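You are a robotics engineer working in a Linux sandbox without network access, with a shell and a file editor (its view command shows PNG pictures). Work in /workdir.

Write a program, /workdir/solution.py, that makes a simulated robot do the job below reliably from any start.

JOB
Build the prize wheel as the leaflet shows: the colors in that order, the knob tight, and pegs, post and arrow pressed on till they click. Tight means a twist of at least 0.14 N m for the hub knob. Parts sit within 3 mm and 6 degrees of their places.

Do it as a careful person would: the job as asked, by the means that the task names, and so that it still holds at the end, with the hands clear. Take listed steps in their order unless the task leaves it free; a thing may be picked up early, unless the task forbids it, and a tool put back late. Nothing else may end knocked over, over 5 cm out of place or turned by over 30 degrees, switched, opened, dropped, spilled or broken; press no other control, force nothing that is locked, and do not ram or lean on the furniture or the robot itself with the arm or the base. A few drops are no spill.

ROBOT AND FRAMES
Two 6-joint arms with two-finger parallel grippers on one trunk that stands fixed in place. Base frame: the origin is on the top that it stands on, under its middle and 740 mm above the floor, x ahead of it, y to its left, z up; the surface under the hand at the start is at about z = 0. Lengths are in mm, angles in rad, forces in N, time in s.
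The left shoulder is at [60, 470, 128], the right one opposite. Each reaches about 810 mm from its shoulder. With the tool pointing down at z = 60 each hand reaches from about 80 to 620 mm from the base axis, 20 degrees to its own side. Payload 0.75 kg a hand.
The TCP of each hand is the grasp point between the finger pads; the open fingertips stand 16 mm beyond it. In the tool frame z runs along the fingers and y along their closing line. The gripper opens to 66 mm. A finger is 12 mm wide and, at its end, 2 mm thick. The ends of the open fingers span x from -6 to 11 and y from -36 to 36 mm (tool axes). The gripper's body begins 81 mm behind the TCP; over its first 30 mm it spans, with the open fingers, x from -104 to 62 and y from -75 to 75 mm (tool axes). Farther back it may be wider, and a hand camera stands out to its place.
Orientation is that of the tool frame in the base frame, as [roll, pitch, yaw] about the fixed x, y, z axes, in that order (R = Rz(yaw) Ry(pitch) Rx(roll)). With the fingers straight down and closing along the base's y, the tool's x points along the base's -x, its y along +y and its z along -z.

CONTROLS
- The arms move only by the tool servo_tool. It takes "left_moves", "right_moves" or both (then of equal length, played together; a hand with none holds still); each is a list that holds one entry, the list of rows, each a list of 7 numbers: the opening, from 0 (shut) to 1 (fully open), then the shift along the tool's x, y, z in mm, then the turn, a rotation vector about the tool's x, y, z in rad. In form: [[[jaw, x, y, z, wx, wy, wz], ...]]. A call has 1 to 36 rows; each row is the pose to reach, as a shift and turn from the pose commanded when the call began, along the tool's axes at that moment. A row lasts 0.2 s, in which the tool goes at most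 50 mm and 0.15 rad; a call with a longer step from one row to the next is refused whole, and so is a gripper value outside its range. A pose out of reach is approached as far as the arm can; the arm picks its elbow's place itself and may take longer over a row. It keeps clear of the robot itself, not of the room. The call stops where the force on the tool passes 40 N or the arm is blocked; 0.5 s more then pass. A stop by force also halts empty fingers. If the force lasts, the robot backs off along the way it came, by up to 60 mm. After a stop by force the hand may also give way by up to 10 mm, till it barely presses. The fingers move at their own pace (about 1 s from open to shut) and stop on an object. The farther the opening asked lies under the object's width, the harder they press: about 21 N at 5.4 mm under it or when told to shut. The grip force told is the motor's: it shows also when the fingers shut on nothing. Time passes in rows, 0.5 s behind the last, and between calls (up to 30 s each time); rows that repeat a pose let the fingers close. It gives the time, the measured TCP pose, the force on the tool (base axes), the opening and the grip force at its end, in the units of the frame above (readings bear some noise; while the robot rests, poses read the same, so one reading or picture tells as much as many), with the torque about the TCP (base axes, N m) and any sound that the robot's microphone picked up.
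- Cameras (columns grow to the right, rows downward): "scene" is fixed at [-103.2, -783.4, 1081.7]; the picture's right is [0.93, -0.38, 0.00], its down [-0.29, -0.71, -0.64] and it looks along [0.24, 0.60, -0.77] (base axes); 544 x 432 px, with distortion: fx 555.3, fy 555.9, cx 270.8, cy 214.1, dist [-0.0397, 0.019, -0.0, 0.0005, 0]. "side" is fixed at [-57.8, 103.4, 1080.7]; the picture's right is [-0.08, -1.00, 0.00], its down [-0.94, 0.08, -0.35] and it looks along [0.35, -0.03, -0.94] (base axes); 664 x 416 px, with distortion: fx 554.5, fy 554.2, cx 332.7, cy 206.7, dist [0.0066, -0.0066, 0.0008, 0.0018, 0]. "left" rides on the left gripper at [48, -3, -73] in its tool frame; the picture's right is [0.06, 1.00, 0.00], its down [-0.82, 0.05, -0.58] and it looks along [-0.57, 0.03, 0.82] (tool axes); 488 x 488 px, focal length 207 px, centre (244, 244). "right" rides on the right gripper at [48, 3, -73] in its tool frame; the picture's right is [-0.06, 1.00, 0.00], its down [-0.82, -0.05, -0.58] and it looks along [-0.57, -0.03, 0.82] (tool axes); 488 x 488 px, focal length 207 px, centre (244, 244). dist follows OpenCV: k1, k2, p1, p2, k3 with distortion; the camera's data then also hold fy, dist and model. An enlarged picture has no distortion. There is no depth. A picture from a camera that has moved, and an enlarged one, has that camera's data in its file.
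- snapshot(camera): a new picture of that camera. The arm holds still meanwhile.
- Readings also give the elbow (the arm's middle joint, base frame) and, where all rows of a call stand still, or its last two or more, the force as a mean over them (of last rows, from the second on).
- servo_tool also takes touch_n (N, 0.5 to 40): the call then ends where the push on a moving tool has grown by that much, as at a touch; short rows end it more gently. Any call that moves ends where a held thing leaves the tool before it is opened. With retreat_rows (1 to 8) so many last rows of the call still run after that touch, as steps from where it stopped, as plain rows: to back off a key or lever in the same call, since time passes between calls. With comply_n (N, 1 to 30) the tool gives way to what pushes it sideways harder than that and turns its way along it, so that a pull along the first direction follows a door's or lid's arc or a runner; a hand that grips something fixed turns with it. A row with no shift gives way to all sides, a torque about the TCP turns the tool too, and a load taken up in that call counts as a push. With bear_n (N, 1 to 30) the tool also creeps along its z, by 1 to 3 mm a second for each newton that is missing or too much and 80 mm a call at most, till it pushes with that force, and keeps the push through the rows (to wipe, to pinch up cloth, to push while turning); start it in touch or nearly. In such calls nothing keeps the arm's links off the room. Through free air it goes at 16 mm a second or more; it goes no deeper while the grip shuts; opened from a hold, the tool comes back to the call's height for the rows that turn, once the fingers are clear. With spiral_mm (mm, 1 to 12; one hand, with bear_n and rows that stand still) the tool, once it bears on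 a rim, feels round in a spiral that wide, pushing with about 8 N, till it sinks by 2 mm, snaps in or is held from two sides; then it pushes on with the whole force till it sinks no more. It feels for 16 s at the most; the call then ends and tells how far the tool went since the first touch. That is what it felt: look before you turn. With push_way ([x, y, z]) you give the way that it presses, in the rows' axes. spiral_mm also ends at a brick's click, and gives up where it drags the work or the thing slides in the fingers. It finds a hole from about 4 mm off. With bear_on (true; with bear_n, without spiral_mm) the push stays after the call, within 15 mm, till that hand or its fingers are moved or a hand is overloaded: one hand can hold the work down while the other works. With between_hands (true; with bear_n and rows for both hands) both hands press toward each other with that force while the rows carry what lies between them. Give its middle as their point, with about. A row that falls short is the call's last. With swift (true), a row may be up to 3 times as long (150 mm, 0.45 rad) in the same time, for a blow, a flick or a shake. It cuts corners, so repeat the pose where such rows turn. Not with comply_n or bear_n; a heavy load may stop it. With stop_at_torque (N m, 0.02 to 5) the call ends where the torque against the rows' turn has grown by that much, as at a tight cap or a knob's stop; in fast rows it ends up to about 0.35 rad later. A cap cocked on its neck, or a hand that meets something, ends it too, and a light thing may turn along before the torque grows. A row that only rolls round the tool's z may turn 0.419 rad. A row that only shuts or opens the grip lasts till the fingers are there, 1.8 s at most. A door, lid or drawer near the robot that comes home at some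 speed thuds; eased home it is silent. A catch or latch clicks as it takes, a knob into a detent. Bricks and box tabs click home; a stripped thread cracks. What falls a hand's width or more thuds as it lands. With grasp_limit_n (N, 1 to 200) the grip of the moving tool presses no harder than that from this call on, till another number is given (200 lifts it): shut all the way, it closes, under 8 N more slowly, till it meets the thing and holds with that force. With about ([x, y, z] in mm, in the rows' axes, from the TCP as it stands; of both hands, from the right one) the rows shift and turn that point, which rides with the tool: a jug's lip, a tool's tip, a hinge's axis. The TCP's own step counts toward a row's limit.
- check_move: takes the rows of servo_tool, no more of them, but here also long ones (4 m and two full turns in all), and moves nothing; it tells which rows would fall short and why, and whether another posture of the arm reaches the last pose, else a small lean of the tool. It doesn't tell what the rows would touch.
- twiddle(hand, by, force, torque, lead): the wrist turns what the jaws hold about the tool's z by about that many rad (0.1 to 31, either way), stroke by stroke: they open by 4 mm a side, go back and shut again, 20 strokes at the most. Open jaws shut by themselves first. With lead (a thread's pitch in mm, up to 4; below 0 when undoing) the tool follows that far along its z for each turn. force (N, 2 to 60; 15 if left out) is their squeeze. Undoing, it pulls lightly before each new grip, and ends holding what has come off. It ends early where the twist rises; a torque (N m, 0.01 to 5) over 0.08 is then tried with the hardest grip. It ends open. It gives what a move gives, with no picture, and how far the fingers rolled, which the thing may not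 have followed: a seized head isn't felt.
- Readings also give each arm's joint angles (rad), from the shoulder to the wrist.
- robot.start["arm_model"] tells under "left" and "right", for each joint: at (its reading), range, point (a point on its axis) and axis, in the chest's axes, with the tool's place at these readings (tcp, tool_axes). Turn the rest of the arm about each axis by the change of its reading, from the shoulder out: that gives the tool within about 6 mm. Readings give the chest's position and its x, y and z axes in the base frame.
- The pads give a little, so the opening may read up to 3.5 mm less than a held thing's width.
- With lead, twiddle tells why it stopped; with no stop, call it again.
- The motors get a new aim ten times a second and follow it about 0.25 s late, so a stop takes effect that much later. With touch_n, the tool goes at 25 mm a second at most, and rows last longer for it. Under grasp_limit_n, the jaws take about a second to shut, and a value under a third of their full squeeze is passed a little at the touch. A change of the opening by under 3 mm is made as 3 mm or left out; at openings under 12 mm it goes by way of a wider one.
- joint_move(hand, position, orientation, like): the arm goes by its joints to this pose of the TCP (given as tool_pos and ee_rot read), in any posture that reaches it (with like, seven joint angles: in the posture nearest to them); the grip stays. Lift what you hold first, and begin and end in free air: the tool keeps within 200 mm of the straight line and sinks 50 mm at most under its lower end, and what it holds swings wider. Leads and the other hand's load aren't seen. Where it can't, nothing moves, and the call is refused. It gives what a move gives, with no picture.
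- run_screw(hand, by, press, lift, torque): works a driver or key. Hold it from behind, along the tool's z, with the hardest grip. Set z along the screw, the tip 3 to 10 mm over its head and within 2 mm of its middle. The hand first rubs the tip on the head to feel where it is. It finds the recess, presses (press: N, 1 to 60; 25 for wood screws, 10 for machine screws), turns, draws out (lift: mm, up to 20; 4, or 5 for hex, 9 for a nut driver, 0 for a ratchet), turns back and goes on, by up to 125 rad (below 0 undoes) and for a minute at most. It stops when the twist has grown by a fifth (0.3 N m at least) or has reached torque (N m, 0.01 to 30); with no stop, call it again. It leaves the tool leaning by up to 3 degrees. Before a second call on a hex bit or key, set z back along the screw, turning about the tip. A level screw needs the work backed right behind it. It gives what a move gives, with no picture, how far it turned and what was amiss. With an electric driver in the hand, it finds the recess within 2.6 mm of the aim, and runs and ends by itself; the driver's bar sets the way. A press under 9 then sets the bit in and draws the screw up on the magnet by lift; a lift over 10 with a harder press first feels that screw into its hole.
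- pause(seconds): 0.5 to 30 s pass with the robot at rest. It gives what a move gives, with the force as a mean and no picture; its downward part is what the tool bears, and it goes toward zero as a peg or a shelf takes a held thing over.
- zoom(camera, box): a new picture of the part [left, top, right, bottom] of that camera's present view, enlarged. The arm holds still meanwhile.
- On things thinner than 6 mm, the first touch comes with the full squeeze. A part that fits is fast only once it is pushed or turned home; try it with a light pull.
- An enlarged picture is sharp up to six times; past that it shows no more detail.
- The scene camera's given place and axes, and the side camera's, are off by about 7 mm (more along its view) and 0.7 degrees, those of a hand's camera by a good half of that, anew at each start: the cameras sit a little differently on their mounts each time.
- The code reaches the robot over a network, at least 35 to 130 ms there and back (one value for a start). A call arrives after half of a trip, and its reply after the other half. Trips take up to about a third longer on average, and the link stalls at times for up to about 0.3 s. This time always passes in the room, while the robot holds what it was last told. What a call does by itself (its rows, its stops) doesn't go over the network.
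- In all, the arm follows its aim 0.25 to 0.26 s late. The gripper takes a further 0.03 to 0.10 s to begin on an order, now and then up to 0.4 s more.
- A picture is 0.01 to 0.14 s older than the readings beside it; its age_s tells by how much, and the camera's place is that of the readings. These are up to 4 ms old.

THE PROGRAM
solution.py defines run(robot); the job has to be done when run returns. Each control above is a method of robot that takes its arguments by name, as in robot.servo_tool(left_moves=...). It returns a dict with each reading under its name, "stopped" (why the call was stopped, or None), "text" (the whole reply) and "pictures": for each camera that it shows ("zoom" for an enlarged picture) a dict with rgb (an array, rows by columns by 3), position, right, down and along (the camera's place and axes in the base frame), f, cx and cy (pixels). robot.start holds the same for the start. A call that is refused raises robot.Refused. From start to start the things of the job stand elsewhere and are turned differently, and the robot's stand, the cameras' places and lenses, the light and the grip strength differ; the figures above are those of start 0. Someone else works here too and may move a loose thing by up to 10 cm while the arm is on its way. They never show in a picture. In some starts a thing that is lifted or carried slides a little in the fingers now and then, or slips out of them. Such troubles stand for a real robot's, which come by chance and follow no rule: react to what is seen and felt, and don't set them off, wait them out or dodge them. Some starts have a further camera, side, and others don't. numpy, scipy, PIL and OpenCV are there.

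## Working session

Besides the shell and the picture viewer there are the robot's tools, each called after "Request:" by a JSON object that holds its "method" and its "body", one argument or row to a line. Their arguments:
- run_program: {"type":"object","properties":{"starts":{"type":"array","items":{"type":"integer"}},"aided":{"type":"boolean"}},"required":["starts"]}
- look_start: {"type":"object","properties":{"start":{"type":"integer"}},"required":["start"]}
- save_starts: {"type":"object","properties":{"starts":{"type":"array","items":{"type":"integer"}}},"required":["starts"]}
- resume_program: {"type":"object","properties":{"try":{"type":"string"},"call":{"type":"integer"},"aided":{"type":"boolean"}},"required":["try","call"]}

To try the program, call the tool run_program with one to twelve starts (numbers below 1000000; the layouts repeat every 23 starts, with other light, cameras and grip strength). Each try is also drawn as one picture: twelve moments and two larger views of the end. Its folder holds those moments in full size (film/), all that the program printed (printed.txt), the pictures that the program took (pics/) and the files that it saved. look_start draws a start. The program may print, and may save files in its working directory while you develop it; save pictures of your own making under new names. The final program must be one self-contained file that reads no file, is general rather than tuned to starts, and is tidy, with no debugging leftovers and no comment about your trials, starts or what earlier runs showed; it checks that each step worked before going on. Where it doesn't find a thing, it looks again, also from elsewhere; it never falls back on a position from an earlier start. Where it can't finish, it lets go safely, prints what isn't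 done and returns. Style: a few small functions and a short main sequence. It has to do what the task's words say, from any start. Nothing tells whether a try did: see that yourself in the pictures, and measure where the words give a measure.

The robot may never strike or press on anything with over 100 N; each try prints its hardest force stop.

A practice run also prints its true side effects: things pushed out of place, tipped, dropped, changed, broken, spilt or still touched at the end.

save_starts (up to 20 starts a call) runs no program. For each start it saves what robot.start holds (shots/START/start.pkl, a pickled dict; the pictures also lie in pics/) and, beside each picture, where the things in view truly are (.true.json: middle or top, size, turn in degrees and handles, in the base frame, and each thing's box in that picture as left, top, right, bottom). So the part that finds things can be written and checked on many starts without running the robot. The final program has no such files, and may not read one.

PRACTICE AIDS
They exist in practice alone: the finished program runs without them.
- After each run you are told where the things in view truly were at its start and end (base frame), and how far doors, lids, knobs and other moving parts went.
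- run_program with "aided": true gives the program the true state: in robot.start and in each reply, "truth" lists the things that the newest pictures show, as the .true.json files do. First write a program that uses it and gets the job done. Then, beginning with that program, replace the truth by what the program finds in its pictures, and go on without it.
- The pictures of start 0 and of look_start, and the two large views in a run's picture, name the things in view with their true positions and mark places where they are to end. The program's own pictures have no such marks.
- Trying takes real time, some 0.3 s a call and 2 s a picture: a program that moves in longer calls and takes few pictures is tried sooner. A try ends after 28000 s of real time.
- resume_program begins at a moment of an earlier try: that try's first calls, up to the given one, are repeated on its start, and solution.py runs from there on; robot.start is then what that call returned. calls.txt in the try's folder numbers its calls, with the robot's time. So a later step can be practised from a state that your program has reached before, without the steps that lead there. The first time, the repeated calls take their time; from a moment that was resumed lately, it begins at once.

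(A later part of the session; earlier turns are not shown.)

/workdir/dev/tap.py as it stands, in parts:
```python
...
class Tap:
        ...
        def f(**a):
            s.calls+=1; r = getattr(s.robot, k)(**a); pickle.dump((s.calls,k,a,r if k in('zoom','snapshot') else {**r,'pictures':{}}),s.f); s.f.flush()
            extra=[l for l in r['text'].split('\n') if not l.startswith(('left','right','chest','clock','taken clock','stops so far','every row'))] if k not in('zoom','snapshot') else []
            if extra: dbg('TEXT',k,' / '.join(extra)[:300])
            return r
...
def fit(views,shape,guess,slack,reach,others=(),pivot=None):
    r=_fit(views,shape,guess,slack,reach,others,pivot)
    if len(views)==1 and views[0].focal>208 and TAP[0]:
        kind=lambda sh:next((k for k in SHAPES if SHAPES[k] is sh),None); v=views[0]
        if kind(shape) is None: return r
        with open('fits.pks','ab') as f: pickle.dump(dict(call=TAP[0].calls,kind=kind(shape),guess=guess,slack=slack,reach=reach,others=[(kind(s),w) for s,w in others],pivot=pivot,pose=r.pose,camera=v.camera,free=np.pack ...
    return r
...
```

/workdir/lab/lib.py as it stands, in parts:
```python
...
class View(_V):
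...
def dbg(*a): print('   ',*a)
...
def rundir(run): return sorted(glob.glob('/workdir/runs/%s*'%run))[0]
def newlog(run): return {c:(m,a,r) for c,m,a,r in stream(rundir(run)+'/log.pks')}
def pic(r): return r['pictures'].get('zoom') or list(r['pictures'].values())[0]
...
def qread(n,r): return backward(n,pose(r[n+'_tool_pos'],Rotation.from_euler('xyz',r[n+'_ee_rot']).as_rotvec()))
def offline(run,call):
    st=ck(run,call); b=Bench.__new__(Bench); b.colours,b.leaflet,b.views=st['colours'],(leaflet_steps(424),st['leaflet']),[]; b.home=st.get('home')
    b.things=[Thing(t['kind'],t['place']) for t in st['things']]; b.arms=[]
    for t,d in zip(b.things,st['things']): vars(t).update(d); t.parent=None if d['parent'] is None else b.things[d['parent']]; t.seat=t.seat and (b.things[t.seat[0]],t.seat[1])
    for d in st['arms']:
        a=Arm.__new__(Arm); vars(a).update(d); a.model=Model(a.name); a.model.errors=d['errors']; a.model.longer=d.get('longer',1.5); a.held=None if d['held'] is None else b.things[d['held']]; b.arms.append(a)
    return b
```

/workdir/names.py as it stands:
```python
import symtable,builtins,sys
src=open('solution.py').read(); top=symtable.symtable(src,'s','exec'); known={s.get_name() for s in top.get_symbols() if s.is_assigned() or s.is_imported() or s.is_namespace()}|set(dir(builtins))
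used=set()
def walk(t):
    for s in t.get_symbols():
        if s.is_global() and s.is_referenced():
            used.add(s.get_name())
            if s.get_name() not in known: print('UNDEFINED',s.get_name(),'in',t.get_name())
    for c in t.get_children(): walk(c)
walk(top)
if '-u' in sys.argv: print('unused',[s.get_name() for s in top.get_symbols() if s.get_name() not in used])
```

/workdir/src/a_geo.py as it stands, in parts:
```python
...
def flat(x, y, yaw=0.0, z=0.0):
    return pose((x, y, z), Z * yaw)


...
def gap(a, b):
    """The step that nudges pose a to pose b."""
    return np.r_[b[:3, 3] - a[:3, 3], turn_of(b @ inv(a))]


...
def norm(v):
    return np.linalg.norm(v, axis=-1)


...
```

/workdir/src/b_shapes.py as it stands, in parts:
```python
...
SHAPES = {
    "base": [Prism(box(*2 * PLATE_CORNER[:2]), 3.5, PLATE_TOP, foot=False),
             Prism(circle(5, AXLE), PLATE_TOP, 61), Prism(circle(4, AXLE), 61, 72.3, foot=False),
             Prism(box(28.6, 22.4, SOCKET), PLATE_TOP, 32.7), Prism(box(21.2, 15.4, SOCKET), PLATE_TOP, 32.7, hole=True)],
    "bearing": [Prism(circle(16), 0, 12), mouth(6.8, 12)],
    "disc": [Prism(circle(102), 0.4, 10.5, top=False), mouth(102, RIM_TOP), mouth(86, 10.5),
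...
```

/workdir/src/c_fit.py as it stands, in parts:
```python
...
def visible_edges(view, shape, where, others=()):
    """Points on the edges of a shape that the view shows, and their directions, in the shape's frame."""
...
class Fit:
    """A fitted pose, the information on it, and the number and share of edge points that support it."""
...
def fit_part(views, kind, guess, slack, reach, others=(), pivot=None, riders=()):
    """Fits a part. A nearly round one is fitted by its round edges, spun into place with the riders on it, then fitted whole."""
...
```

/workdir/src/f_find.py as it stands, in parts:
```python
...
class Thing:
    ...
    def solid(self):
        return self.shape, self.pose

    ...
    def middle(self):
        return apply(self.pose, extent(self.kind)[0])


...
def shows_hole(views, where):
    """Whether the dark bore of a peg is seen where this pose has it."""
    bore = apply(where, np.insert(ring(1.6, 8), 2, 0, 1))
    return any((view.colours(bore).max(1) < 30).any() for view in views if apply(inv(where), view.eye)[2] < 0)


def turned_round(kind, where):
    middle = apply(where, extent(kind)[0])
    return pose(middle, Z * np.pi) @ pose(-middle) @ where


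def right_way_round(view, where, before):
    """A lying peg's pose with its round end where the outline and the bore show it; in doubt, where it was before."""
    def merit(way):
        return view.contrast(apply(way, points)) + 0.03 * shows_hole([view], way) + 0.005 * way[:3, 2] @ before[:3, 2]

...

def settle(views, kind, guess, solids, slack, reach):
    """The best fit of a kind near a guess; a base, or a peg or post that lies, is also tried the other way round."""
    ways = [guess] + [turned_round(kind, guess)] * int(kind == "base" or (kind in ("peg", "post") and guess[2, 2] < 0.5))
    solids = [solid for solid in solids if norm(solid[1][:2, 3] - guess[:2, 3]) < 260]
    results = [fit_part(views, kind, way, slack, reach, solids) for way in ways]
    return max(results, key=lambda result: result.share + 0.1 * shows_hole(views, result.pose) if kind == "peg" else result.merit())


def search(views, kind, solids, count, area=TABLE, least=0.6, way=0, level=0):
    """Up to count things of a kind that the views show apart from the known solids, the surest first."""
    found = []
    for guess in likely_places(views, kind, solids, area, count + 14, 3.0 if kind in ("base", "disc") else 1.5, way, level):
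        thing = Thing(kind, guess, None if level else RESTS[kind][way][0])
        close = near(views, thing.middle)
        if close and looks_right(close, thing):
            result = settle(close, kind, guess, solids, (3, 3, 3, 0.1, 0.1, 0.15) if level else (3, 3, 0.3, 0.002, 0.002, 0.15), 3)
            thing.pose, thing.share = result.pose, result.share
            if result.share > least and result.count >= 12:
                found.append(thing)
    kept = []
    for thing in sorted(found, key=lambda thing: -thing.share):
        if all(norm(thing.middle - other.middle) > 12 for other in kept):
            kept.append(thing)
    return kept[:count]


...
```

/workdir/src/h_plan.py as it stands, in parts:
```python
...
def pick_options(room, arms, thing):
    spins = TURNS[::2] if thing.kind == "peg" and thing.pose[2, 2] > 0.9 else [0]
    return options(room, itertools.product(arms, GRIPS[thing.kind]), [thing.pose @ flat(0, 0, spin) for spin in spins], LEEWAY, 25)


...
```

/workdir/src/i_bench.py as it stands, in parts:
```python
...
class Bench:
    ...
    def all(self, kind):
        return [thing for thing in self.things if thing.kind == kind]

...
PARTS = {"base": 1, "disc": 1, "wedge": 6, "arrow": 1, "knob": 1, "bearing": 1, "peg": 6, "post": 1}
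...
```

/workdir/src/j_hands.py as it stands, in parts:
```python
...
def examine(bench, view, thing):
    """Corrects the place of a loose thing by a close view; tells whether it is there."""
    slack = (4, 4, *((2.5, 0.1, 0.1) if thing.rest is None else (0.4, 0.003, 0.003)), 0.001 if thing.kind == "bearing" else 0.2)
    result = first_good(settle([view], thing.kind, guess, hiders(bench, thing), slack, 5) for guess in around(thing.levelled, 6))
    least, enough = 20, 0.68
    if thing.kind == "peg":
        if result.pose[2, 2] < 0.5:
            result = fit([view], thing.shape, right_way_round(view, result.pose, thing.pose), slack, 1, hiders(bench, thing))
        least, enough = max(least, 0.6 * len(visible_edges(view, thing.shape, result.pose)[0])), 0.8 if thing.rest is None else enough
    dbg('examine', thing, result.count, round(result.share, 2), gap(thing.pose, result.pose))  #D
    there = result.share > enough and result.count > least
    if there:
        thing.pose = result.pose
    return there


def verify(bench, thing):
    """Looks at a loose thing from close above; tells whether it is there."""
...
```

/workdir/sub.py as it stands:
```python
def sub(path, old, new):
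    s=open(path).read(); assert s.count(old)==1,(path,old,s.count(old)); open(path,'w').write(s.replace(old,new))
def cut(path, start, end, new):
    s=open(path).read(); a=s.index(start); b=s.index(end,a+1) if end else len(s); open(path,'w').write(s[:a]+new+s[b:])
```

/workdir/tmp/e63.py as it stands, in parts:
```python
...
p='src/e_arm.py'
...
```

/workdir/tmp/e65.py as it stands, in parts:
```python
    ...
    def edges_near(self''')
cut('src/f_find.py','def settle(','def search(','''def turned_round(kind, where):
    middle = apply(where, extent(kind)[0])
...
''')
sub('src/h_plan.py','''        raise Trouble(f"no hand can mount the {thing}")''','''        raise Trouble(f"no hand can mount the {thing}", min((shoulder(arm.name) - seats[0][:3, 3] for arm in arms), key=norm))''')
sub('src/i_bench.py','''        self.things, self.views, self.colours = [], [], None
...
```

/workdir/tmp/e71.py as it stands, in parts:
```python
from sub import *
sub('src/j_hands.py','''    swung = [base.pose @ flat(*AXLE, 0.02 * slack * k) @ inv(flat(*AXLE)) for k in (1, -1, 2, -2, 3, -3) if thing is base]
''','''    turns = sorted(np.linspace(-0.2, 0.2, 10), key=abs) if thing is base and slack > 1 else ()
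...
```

```bash
cd /workdir && cat > tmp/e72.py <<'EOF'
from sub import *
cut('src/f_find.py','def settle(','def search(','''def settle(views, kind, guess, solids, slack, reach):
    """The best fit of a kind near a guess; a base, or a peg or post that lies, is also tried the other way round.

    False fits tend to hide behind other things, so hidden edges beyond a quarter count as missed."""
    ways = [guess] + [turned_round(kind, guess)] * int(kind == "base" or (kind in ("peg", "post") and guess[2, 2] < 0.5))
    solids = [solid for solid in solids if norm(solid[1][:2, 3] - guess[:2, 3]) < 260]
    best = max((fit_part(views, kind, way, slack, reach, solids) for way in ways),
               key=lambda result: result.share + 0.1 * shows_hole(views, result.pose) if kind == "peg" else result.merit())
    if kind == "peg" and len(views) == 1 and len(ways) == 2:
        best = fit(views, SHAPES[kind], right_way_round(views[0], best.pose, guess), (1, 1, 0.05, 0.002, 0.002, 0.05), 1, solids)
    edges = sum(len(visible_edges(view, SHAPES[kind], best.pose)[0]) for view in views if kind != "base")
    return Fit(best.pose, best.info, best.count, max(best.total, 0.75 * edges))


''')
cut('src/j_hands.py','    least, enough = 20, 0.68','    if there:\n        thing.pose = result.pose\n    return there\n\n\ndef verify','''    dbg('examine', thing, result.count, round(result.share, 2), gap(thing.pose, result.pose))  #D
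    there = result.share > (0.8 if thing.kind == "peg" and thing.rest is None else 0.68) and result.count > 20
''')
sub('src/h_plan.py','[thing.pose @ flat(0, 0, spin) for spin in spins]','[thing.levelled @ flat(0, 0, spin) for spin in spins]')
EOF
PYTHONPATH=. python3 tmp/e72.py; sed -n '/^def examine/,/^def verify/p' src/j_hands.py; nproc; cd lab; cat > s11.py <<'EOF'
from lib import *
import re, multiprocessing as mp
def one(run):
    log=newlog(run); first=min(int(f.split('_')[-1][:-4]) for f in glob.glob(rundir(run)+'/ck_*.pkl')); b=offline(run,first)
    old=[t for t in b.things]; arms={a.name:a for a in b.arms}; views=[]
    for c in sorted(log):
        if c>first: break
        m,a,r=log[c]
        if m=='snapshot': views.append(View(pic(r),arms[a['camera']]))
        elif m!='zoom':
            for n in arms: arms[n].q=qread(n,r); arms[n].width=r[n+'_gripper_width']
    b.things=[old[0]]; board=SHAPES['leaflet'],b.leaflet[1]; out=[]
    for kind,count in list(PARTS.items())[1:]:
        F=search(views,kind,b.solids()+[board],count+4); row=[]
        for t in F:
            true=any(o.kind==kind and norm(o.middle-t.middle)<10 for o in old)
            row.append('%s%.2f'%('' if true else '!(%d,%d)'%tuple(t.middle[:2]),t.share))
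        b.things+=[t for t in F if any(o.kind==kind and norm(o.middle-t.middle)<10 for o in old)]
        out.append(kind[:2]+':'+','.join(row)+(' MISSING' if len(b.all(kind))<count else ''))
    return run+' '+' | '.join(out)
if __name__=='__main__':
    cv2.setNumThreads(1)
    runs=[d.split('/')[-1] for d in sorted(glob.glob('/workdir/runs/052_*')+glob.glob('/workdir/runs/046_start[134]*'))]
    with mp.Pool(4) as p:
        for r in p.imap(one,runs): print(r,flush=True)
EOF
OMP_NUM_THREADS=1 OPENBLAS_NUM_THREADS=1 timeout 560 python3 s11.py
```

```text
def examine(bench, view, thing):
    """Corrects the place of a loose thing by a close view; tells whether it is there."""
    slack = (4, 4, *((2.5, 0.1, 0.1) if thing.rest is None else (0.4, 0.003, 0.003)), 0.001 if thing.kind == "bearing" else 0.2)
    result = first_good(settle([view], thing.kind, guess, hiders(bench, thing), slack, 5) for guess in around(thing.levelled, 6))
    dbg('examine', thing, result.count, round(result.share, 2), gap(thing.pose, result.pose))  #D
    there = result.share > (0.8 if thing.kind == "peg" and thing.rest is None else 0.68) and result.count > 20
    if there:
        thing.pose = result.pose
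    return there


def verify(bench, thing):
2
046_start17 di:0.94 | we:1.00,0.99,0.98,0.98,0.96,0.95,!(132,-327)0.63 | ar:0.97 | kn:0.97 | be:0.83,!(194,-231)0.63 | pe:0.95,0.93,0.93,0.90,0.88,0.85 | po:0.93,!(171,517)0.61
046_start18 di:0.93 | we:1.00,1.00,0.99,0.98,0.97,0.97 | ar:0.97 | kn:1.00 | be:0.97,!(51,266)0.65 | pe:0.98,0.97,0.97,0.96,0.93,0.90 | po:0.96,!(430,531)0.68,!(165,520)0.67
046_start19 di:0.84 | we:0.97,0.96,0.92,0.92,0.92,0.79 | ar:0.88 | kn:0.97 | be:0.79 | pe:0.89,0.88,0.84,0.78,0.78,0.67 | po:0.90
046_start35 di:0.91 | we:0.99,0.99,0.98,0.97,0.95,0.95,!(164,-378)0.62 | ar:0.91,!(144,356)0.61 | kn:1.00 | be:0.98 | pe:0.94,0.89,0.88,0.88,0.85,0.77 | po:0.94,!(168,520)0.78,!(226,520)0.76
046_start36 di:0.90 | we:0.99,0.98,0.97,0.95,0.94,0.94 | ar:0.96 | kn:0.94 | be:0.96 | pe:0.96,0.96,0.95,0.94,0.91,0.90 | po:0.95
046_start37 di:0.95 | we:1.00,0.99,0.98,0.98,0.98,0.97 | ar:0.97 | kn:0.98 | be:0.93,!(59,334)0.61 | pe:0.97,0.95,0.95,0.89,0.89,0.85 | po:0.96,!(197,-507)0.74,!(218,-514)0.71,!(160,-516)0.70
046_start38 di:0.88 | we:0.98,0.98,0.97,0.97,0.96,0.88 | ar:0.92 | kn:0.96 | be:0.97 | pe:0.98,0.97,0.95,0.94,0.94,0.89,!(675,-355)0.69 | po:0.91
046_start39 di:0.89 | we:1.00,0.98,0.98,0.97,0.95,0.92 | ar:0.94 | kn:0.95 | be:0.94 | pe:0.95,0.93,0.92,0.90,0.84,0.80 | po:0.89,!(166,-517)0.67
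046_start44 di:0.93 | we:0.99,0.92,0.90,0.81,0.79,0.76 | ar:0.95 | kn:1.00 | be:0.92 | pe:0.93,0.92,0.87,0.85,0.84,0.78 | po:0.92
052_start100 di:0.90 | we:0.99,0.99,0.98,0.95,0.94,0.90 | ar:0.96 | kn:0.94 | be:0.89 | pe:0.97,0.92,0.91,0.90,0.89,0.87 | po:0.97
052_start101 di:0.86 | we:0.96,0.96,0.93,0.93,0.92,0.89 | ar:0.87 | kn:0.97 | be:0.81 | pe:0.89,0.85,0.84,0.81,0.81,0.80 | po:0.82
052_start102 di:0.87 | we:0.98,0.98,0.97,0.97,0.94,0.87,!(50,-346)0.79 | ar:0.96 | kn:1.00 | be:0.93 | pe:0.96,0.94,0.93,0.92,0.87,0.78 | po:0.91,!(164,519)0.65
052_start103 di:0.92 | we:0.99,0.98,0.98,0.97,0.97,0.95 | ar:0.92 | kn:0.98 | be:0.91,!(70,318)0.61 | pe:0.94,0.93,0.92,0.89,0.89,0.87 | po:0.94,!(164,-522)0.63
052_start104 di:0.89 | we:0.97,0.95,0.93,0.93,0.91,0.90,!(339,-447)0.65 | ar:0.80 | kn:0.91 | be:0.88 | pe:0.89,0.89,0.83,0.82,0.80,0.79 | po:0.85
052_start105 di:0.95 | we:0.99,0.98,0.98,0.97,0.96,0.96 | ar:0.97 | kn:0.92 | be:0.92 | pe:0.98,0.98,0.98,0.95,0.94,0.92 | po:0.99,!(197,511)0.73,!(177,511)0.65
052_start106 di:0.91 | we:0.99,0.95,0.94,0.94,0.94,0.91 | ar:0.96 | kn:0.91 | be:0.92 | pe:0.90,0.90,0.89,0.88,0.86,0.86 | po:0.86,!(213,-518)0.71,!(159,-519)0.67,!(178,-518)0.67
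052_start17 di:0.93 | we:0.99,0.98,0.98,0.98,0.97,0.92,!(141,-343)0.74,!(133,-325)0.68 | ar:0.96 | kn:0.99,!(105,377)0.65,!(519,-416)0.64 | be:0.90,!(193,-231)0.66 | pe:0.98,0.93,0.92,0.91,0.87,0.86 | po:0.94,!(163,517)0.70,!(219,515)0.68
052_start19 di:0.83 | we:0.98,0.98,0.97,0.94,0.92,0.89 | ar:0.92 | kn:0.99 | be:0.86 | pe:0.96,0.90,0.89,0.82,0.81,0.77 | po:0.85
052_start20 di:0.94 | we:1.00,0.99,0.99,0.98,0.92,0.91 | ar:0.92 | kn:1.00 | be:0.96 | pe:0.94,0.93,0.90,0.88,0.88,0.82 | po:!(99,305)0.88,!(563,79)0.65 MISSING
052_start22 di:0.80 | we:0.98,0.98,0.94,0.92,0.89,0.76 | ar:0.70 | kn:0.90 | be:0.79 | pe:0.90,0.88,0.86,0.82,0.80,0.79 | po:0.84,!(165,-522)0.70
```

```bash
cd /workdir && ls && cat build.sh && ls bak | tail -20 && wc -l src/*
```

```text
bak
build.sh
d.sh
dev
lab
mont.py
names.py
pics
resume.sh
runs
shots
solution.py
src
start0
sub.py
tmp
#!/bin/sh
# usage: build.sh [dev files...]   (no dev files: the final program, debug lines stripped)
if [ $# = 0 ]; then cat src/*.py | grep -v '#D$' > solution.py; else cat src/*.py "$@" > solution.py; fi; python3 names.py
solution_045.py
src_029
src_031
src_033
src_036
src_037
src_038
src_042
src_043
src_045
src_052
   109 src/a_geo.py
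   128 src/b_shapes.py
   180 src/c_fit.py
    76 src/d_model.py
   219 src/e_arm.py
   249 src/f_find.py
   130 src/g_room.py
   132 src/h_plan.py
   220 src/i_bench.py
   333 src/j_hands.py
   213 src/k_steps.py
   150 src/l_main.py
  2139 total
```

```bash
cd /workdir && cp -r src bak/src_053 && ./build.sh dev/tap.py && cat dev/tap.py && cat d.sh
```

```text
# ======== DEV HARNESS (not part of the final program)
import pickle, time, sys, base64, traceback
np.set_printoptions(precision=2, suppress=True, linewidth=200)
TAP=[None]
def dbg(*a):
    with open('dbg.txt','a') as f: print('%4d'%(TAP[0].calls if TAP[0] else 0),*[round(float(x),2) if isinstance(x,(float,np.floating)) else x for x in a],file=f)
class Tap:
    def __init__(s, robot, calls=0):
        s.robot, s.start, s.Refused, s.calls = robot, robot.start, robot.Refused, calls; TAP[0]=s
        s.f=open('log.pks','wb'); pickle.dump((calls,'start',{},robot.start),s.f)
    def __getattr__(s, k):
        if k.startswith('__'): raise AttributeError(k)
        def f(**a):
            s.calls+=1; r = getattr(s.robot, k)(**a); pickle.dump((s.calls,k,a,r if k in('zoom','snapshot') else {**r,'pictures':{}}),s.f); s.f.flush()
            extra=[l for l in r['text'].split('\n') if not l.startswith(('left','right','chest','clock','taken clock','stops so far','every row'))] if k not in('zoom','snapshot') else []
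            if extra: dbg('TEXT',k,' / '.join(extra)[:300])
            return r
        return f
_fit=fit
def fit(views,shape,guess,slack,reach,others=(),pivot=None):
    r=_fit(views,shape,guess,slack,reach,others,pivot)
    if len(views)==1 and views[0].focal>208 and TAP[0]:
        kind=lambda sh:next((k for k in SHAPES if SHAPES[k] is sh),None); v=views[0]
        if kind(shape) is None: return r
        with open('fits.pks','ab') as f: pickle.dump(dict(call=TAP[0].calls,kind=kind(shape),guess=guess,slack=slack,reach=reach,others=[(kind(s),w) for s,w in others],pivot=pivot,pose=r.pose,camera=v.camera,free=np.packbits(v.free),width=v.width),f)
    return r
def checkpoint(b,tag):
    ix=lambda t: None if t is None else b.things.index(t)
    st=dict(calls=TAP[0].calls,home=b.home,colours=b.colours,leaflet=b.leaflet[1],things=[{**{k:v for k,v in vars(t).items() if k not in('shape','shunned')},'parent':ix(t.parent),'seat':t.seat and (ix(t.seat[0]),t.seat[1])} for t in b.things],
        arms=[{**{k:v for k,v in vars(a).items() if k not in('robot','model','reply','hold')},'hold':a.held and GRIPS[a.held.kind].index(a.hold),'held':ix(a.held),'errors':a.model.errors,'longer':a.model.longer} for a in b.arms])
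    pickle.dump(st,open('ck_%d.pkl'%TAP[0].calls,'wb')); dbg('CHECKPOINT',tag,'cpu %.0f'%time.process_time())
def restore(robot,blob):
    st=pickle.loads(base64.b64decode(blob)); robot=Tap(robot,st['calls']); b=Bench.__new__(Bench)
    b.colours,b.leaflet,b.views=st['colours'],(leaflet_steps(424),st['leaflet']),[]; b.home=st.get('home')
    b.things=[Thing(t['kind'],t['place']) for t in st['things']]; b.arms=[]
    for t,d in zip(b.things,st['things']): vars(t).update(d); t.parent=None if d['parent'] is None else b.things[d['parent']]; t.seat=t.seat and (b.things[t.seat[0]],t.seat[1])
    for t in b.things:
        if t.parent and not t.seat: t.seat=t.parent,t.place; t.tight=True; t.thread=0
    for d in st['arms']:
        a=Arm.__new__(Arm); vars(a).update(d); a.robot=robot; a.model=Model(a.name); a.model.errors=d['errors']; a.model.longer=d.get('longer',1.5); a.held=None if d['held'] is None else b.things[d['held']]; a.hold=a.held and GRIPS[a.held.kind][d.get('hold') or 0]; a.reply=robot.start; a.clicked=False; a.grasp=d.get('grasp',a.carried); b.arms.append(a)
    if b.home is None and b.all('knob')[0].tight: b.home=b.hub
    return b
def truth(arm,names):
    r=arm.reply; T=r.get('truth') or []; T=T['things'] if isinstance(T,dict) else T
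    return [(t['name'],t['centre'],t['yaw'],t['tilt']) for t in T if any(n in t['name'] for n in names)]
#!/bin/sh
# d.sh RUN from to [grep pattern] : dbg lines
awk -v a=$2 -v b=$3 '$1+0>=a && $1+0<=b' runs/$1*/dbg.txt | grep -v -e refine -e sigma -e '^ \[' | grep -E "${4:-.}" | sed 's/  */ /g; s/\[ /[/g; s/\. / /g; s/ \]/]/g; s/\.\]/]/g' | cut -c1-${W:-150}
```

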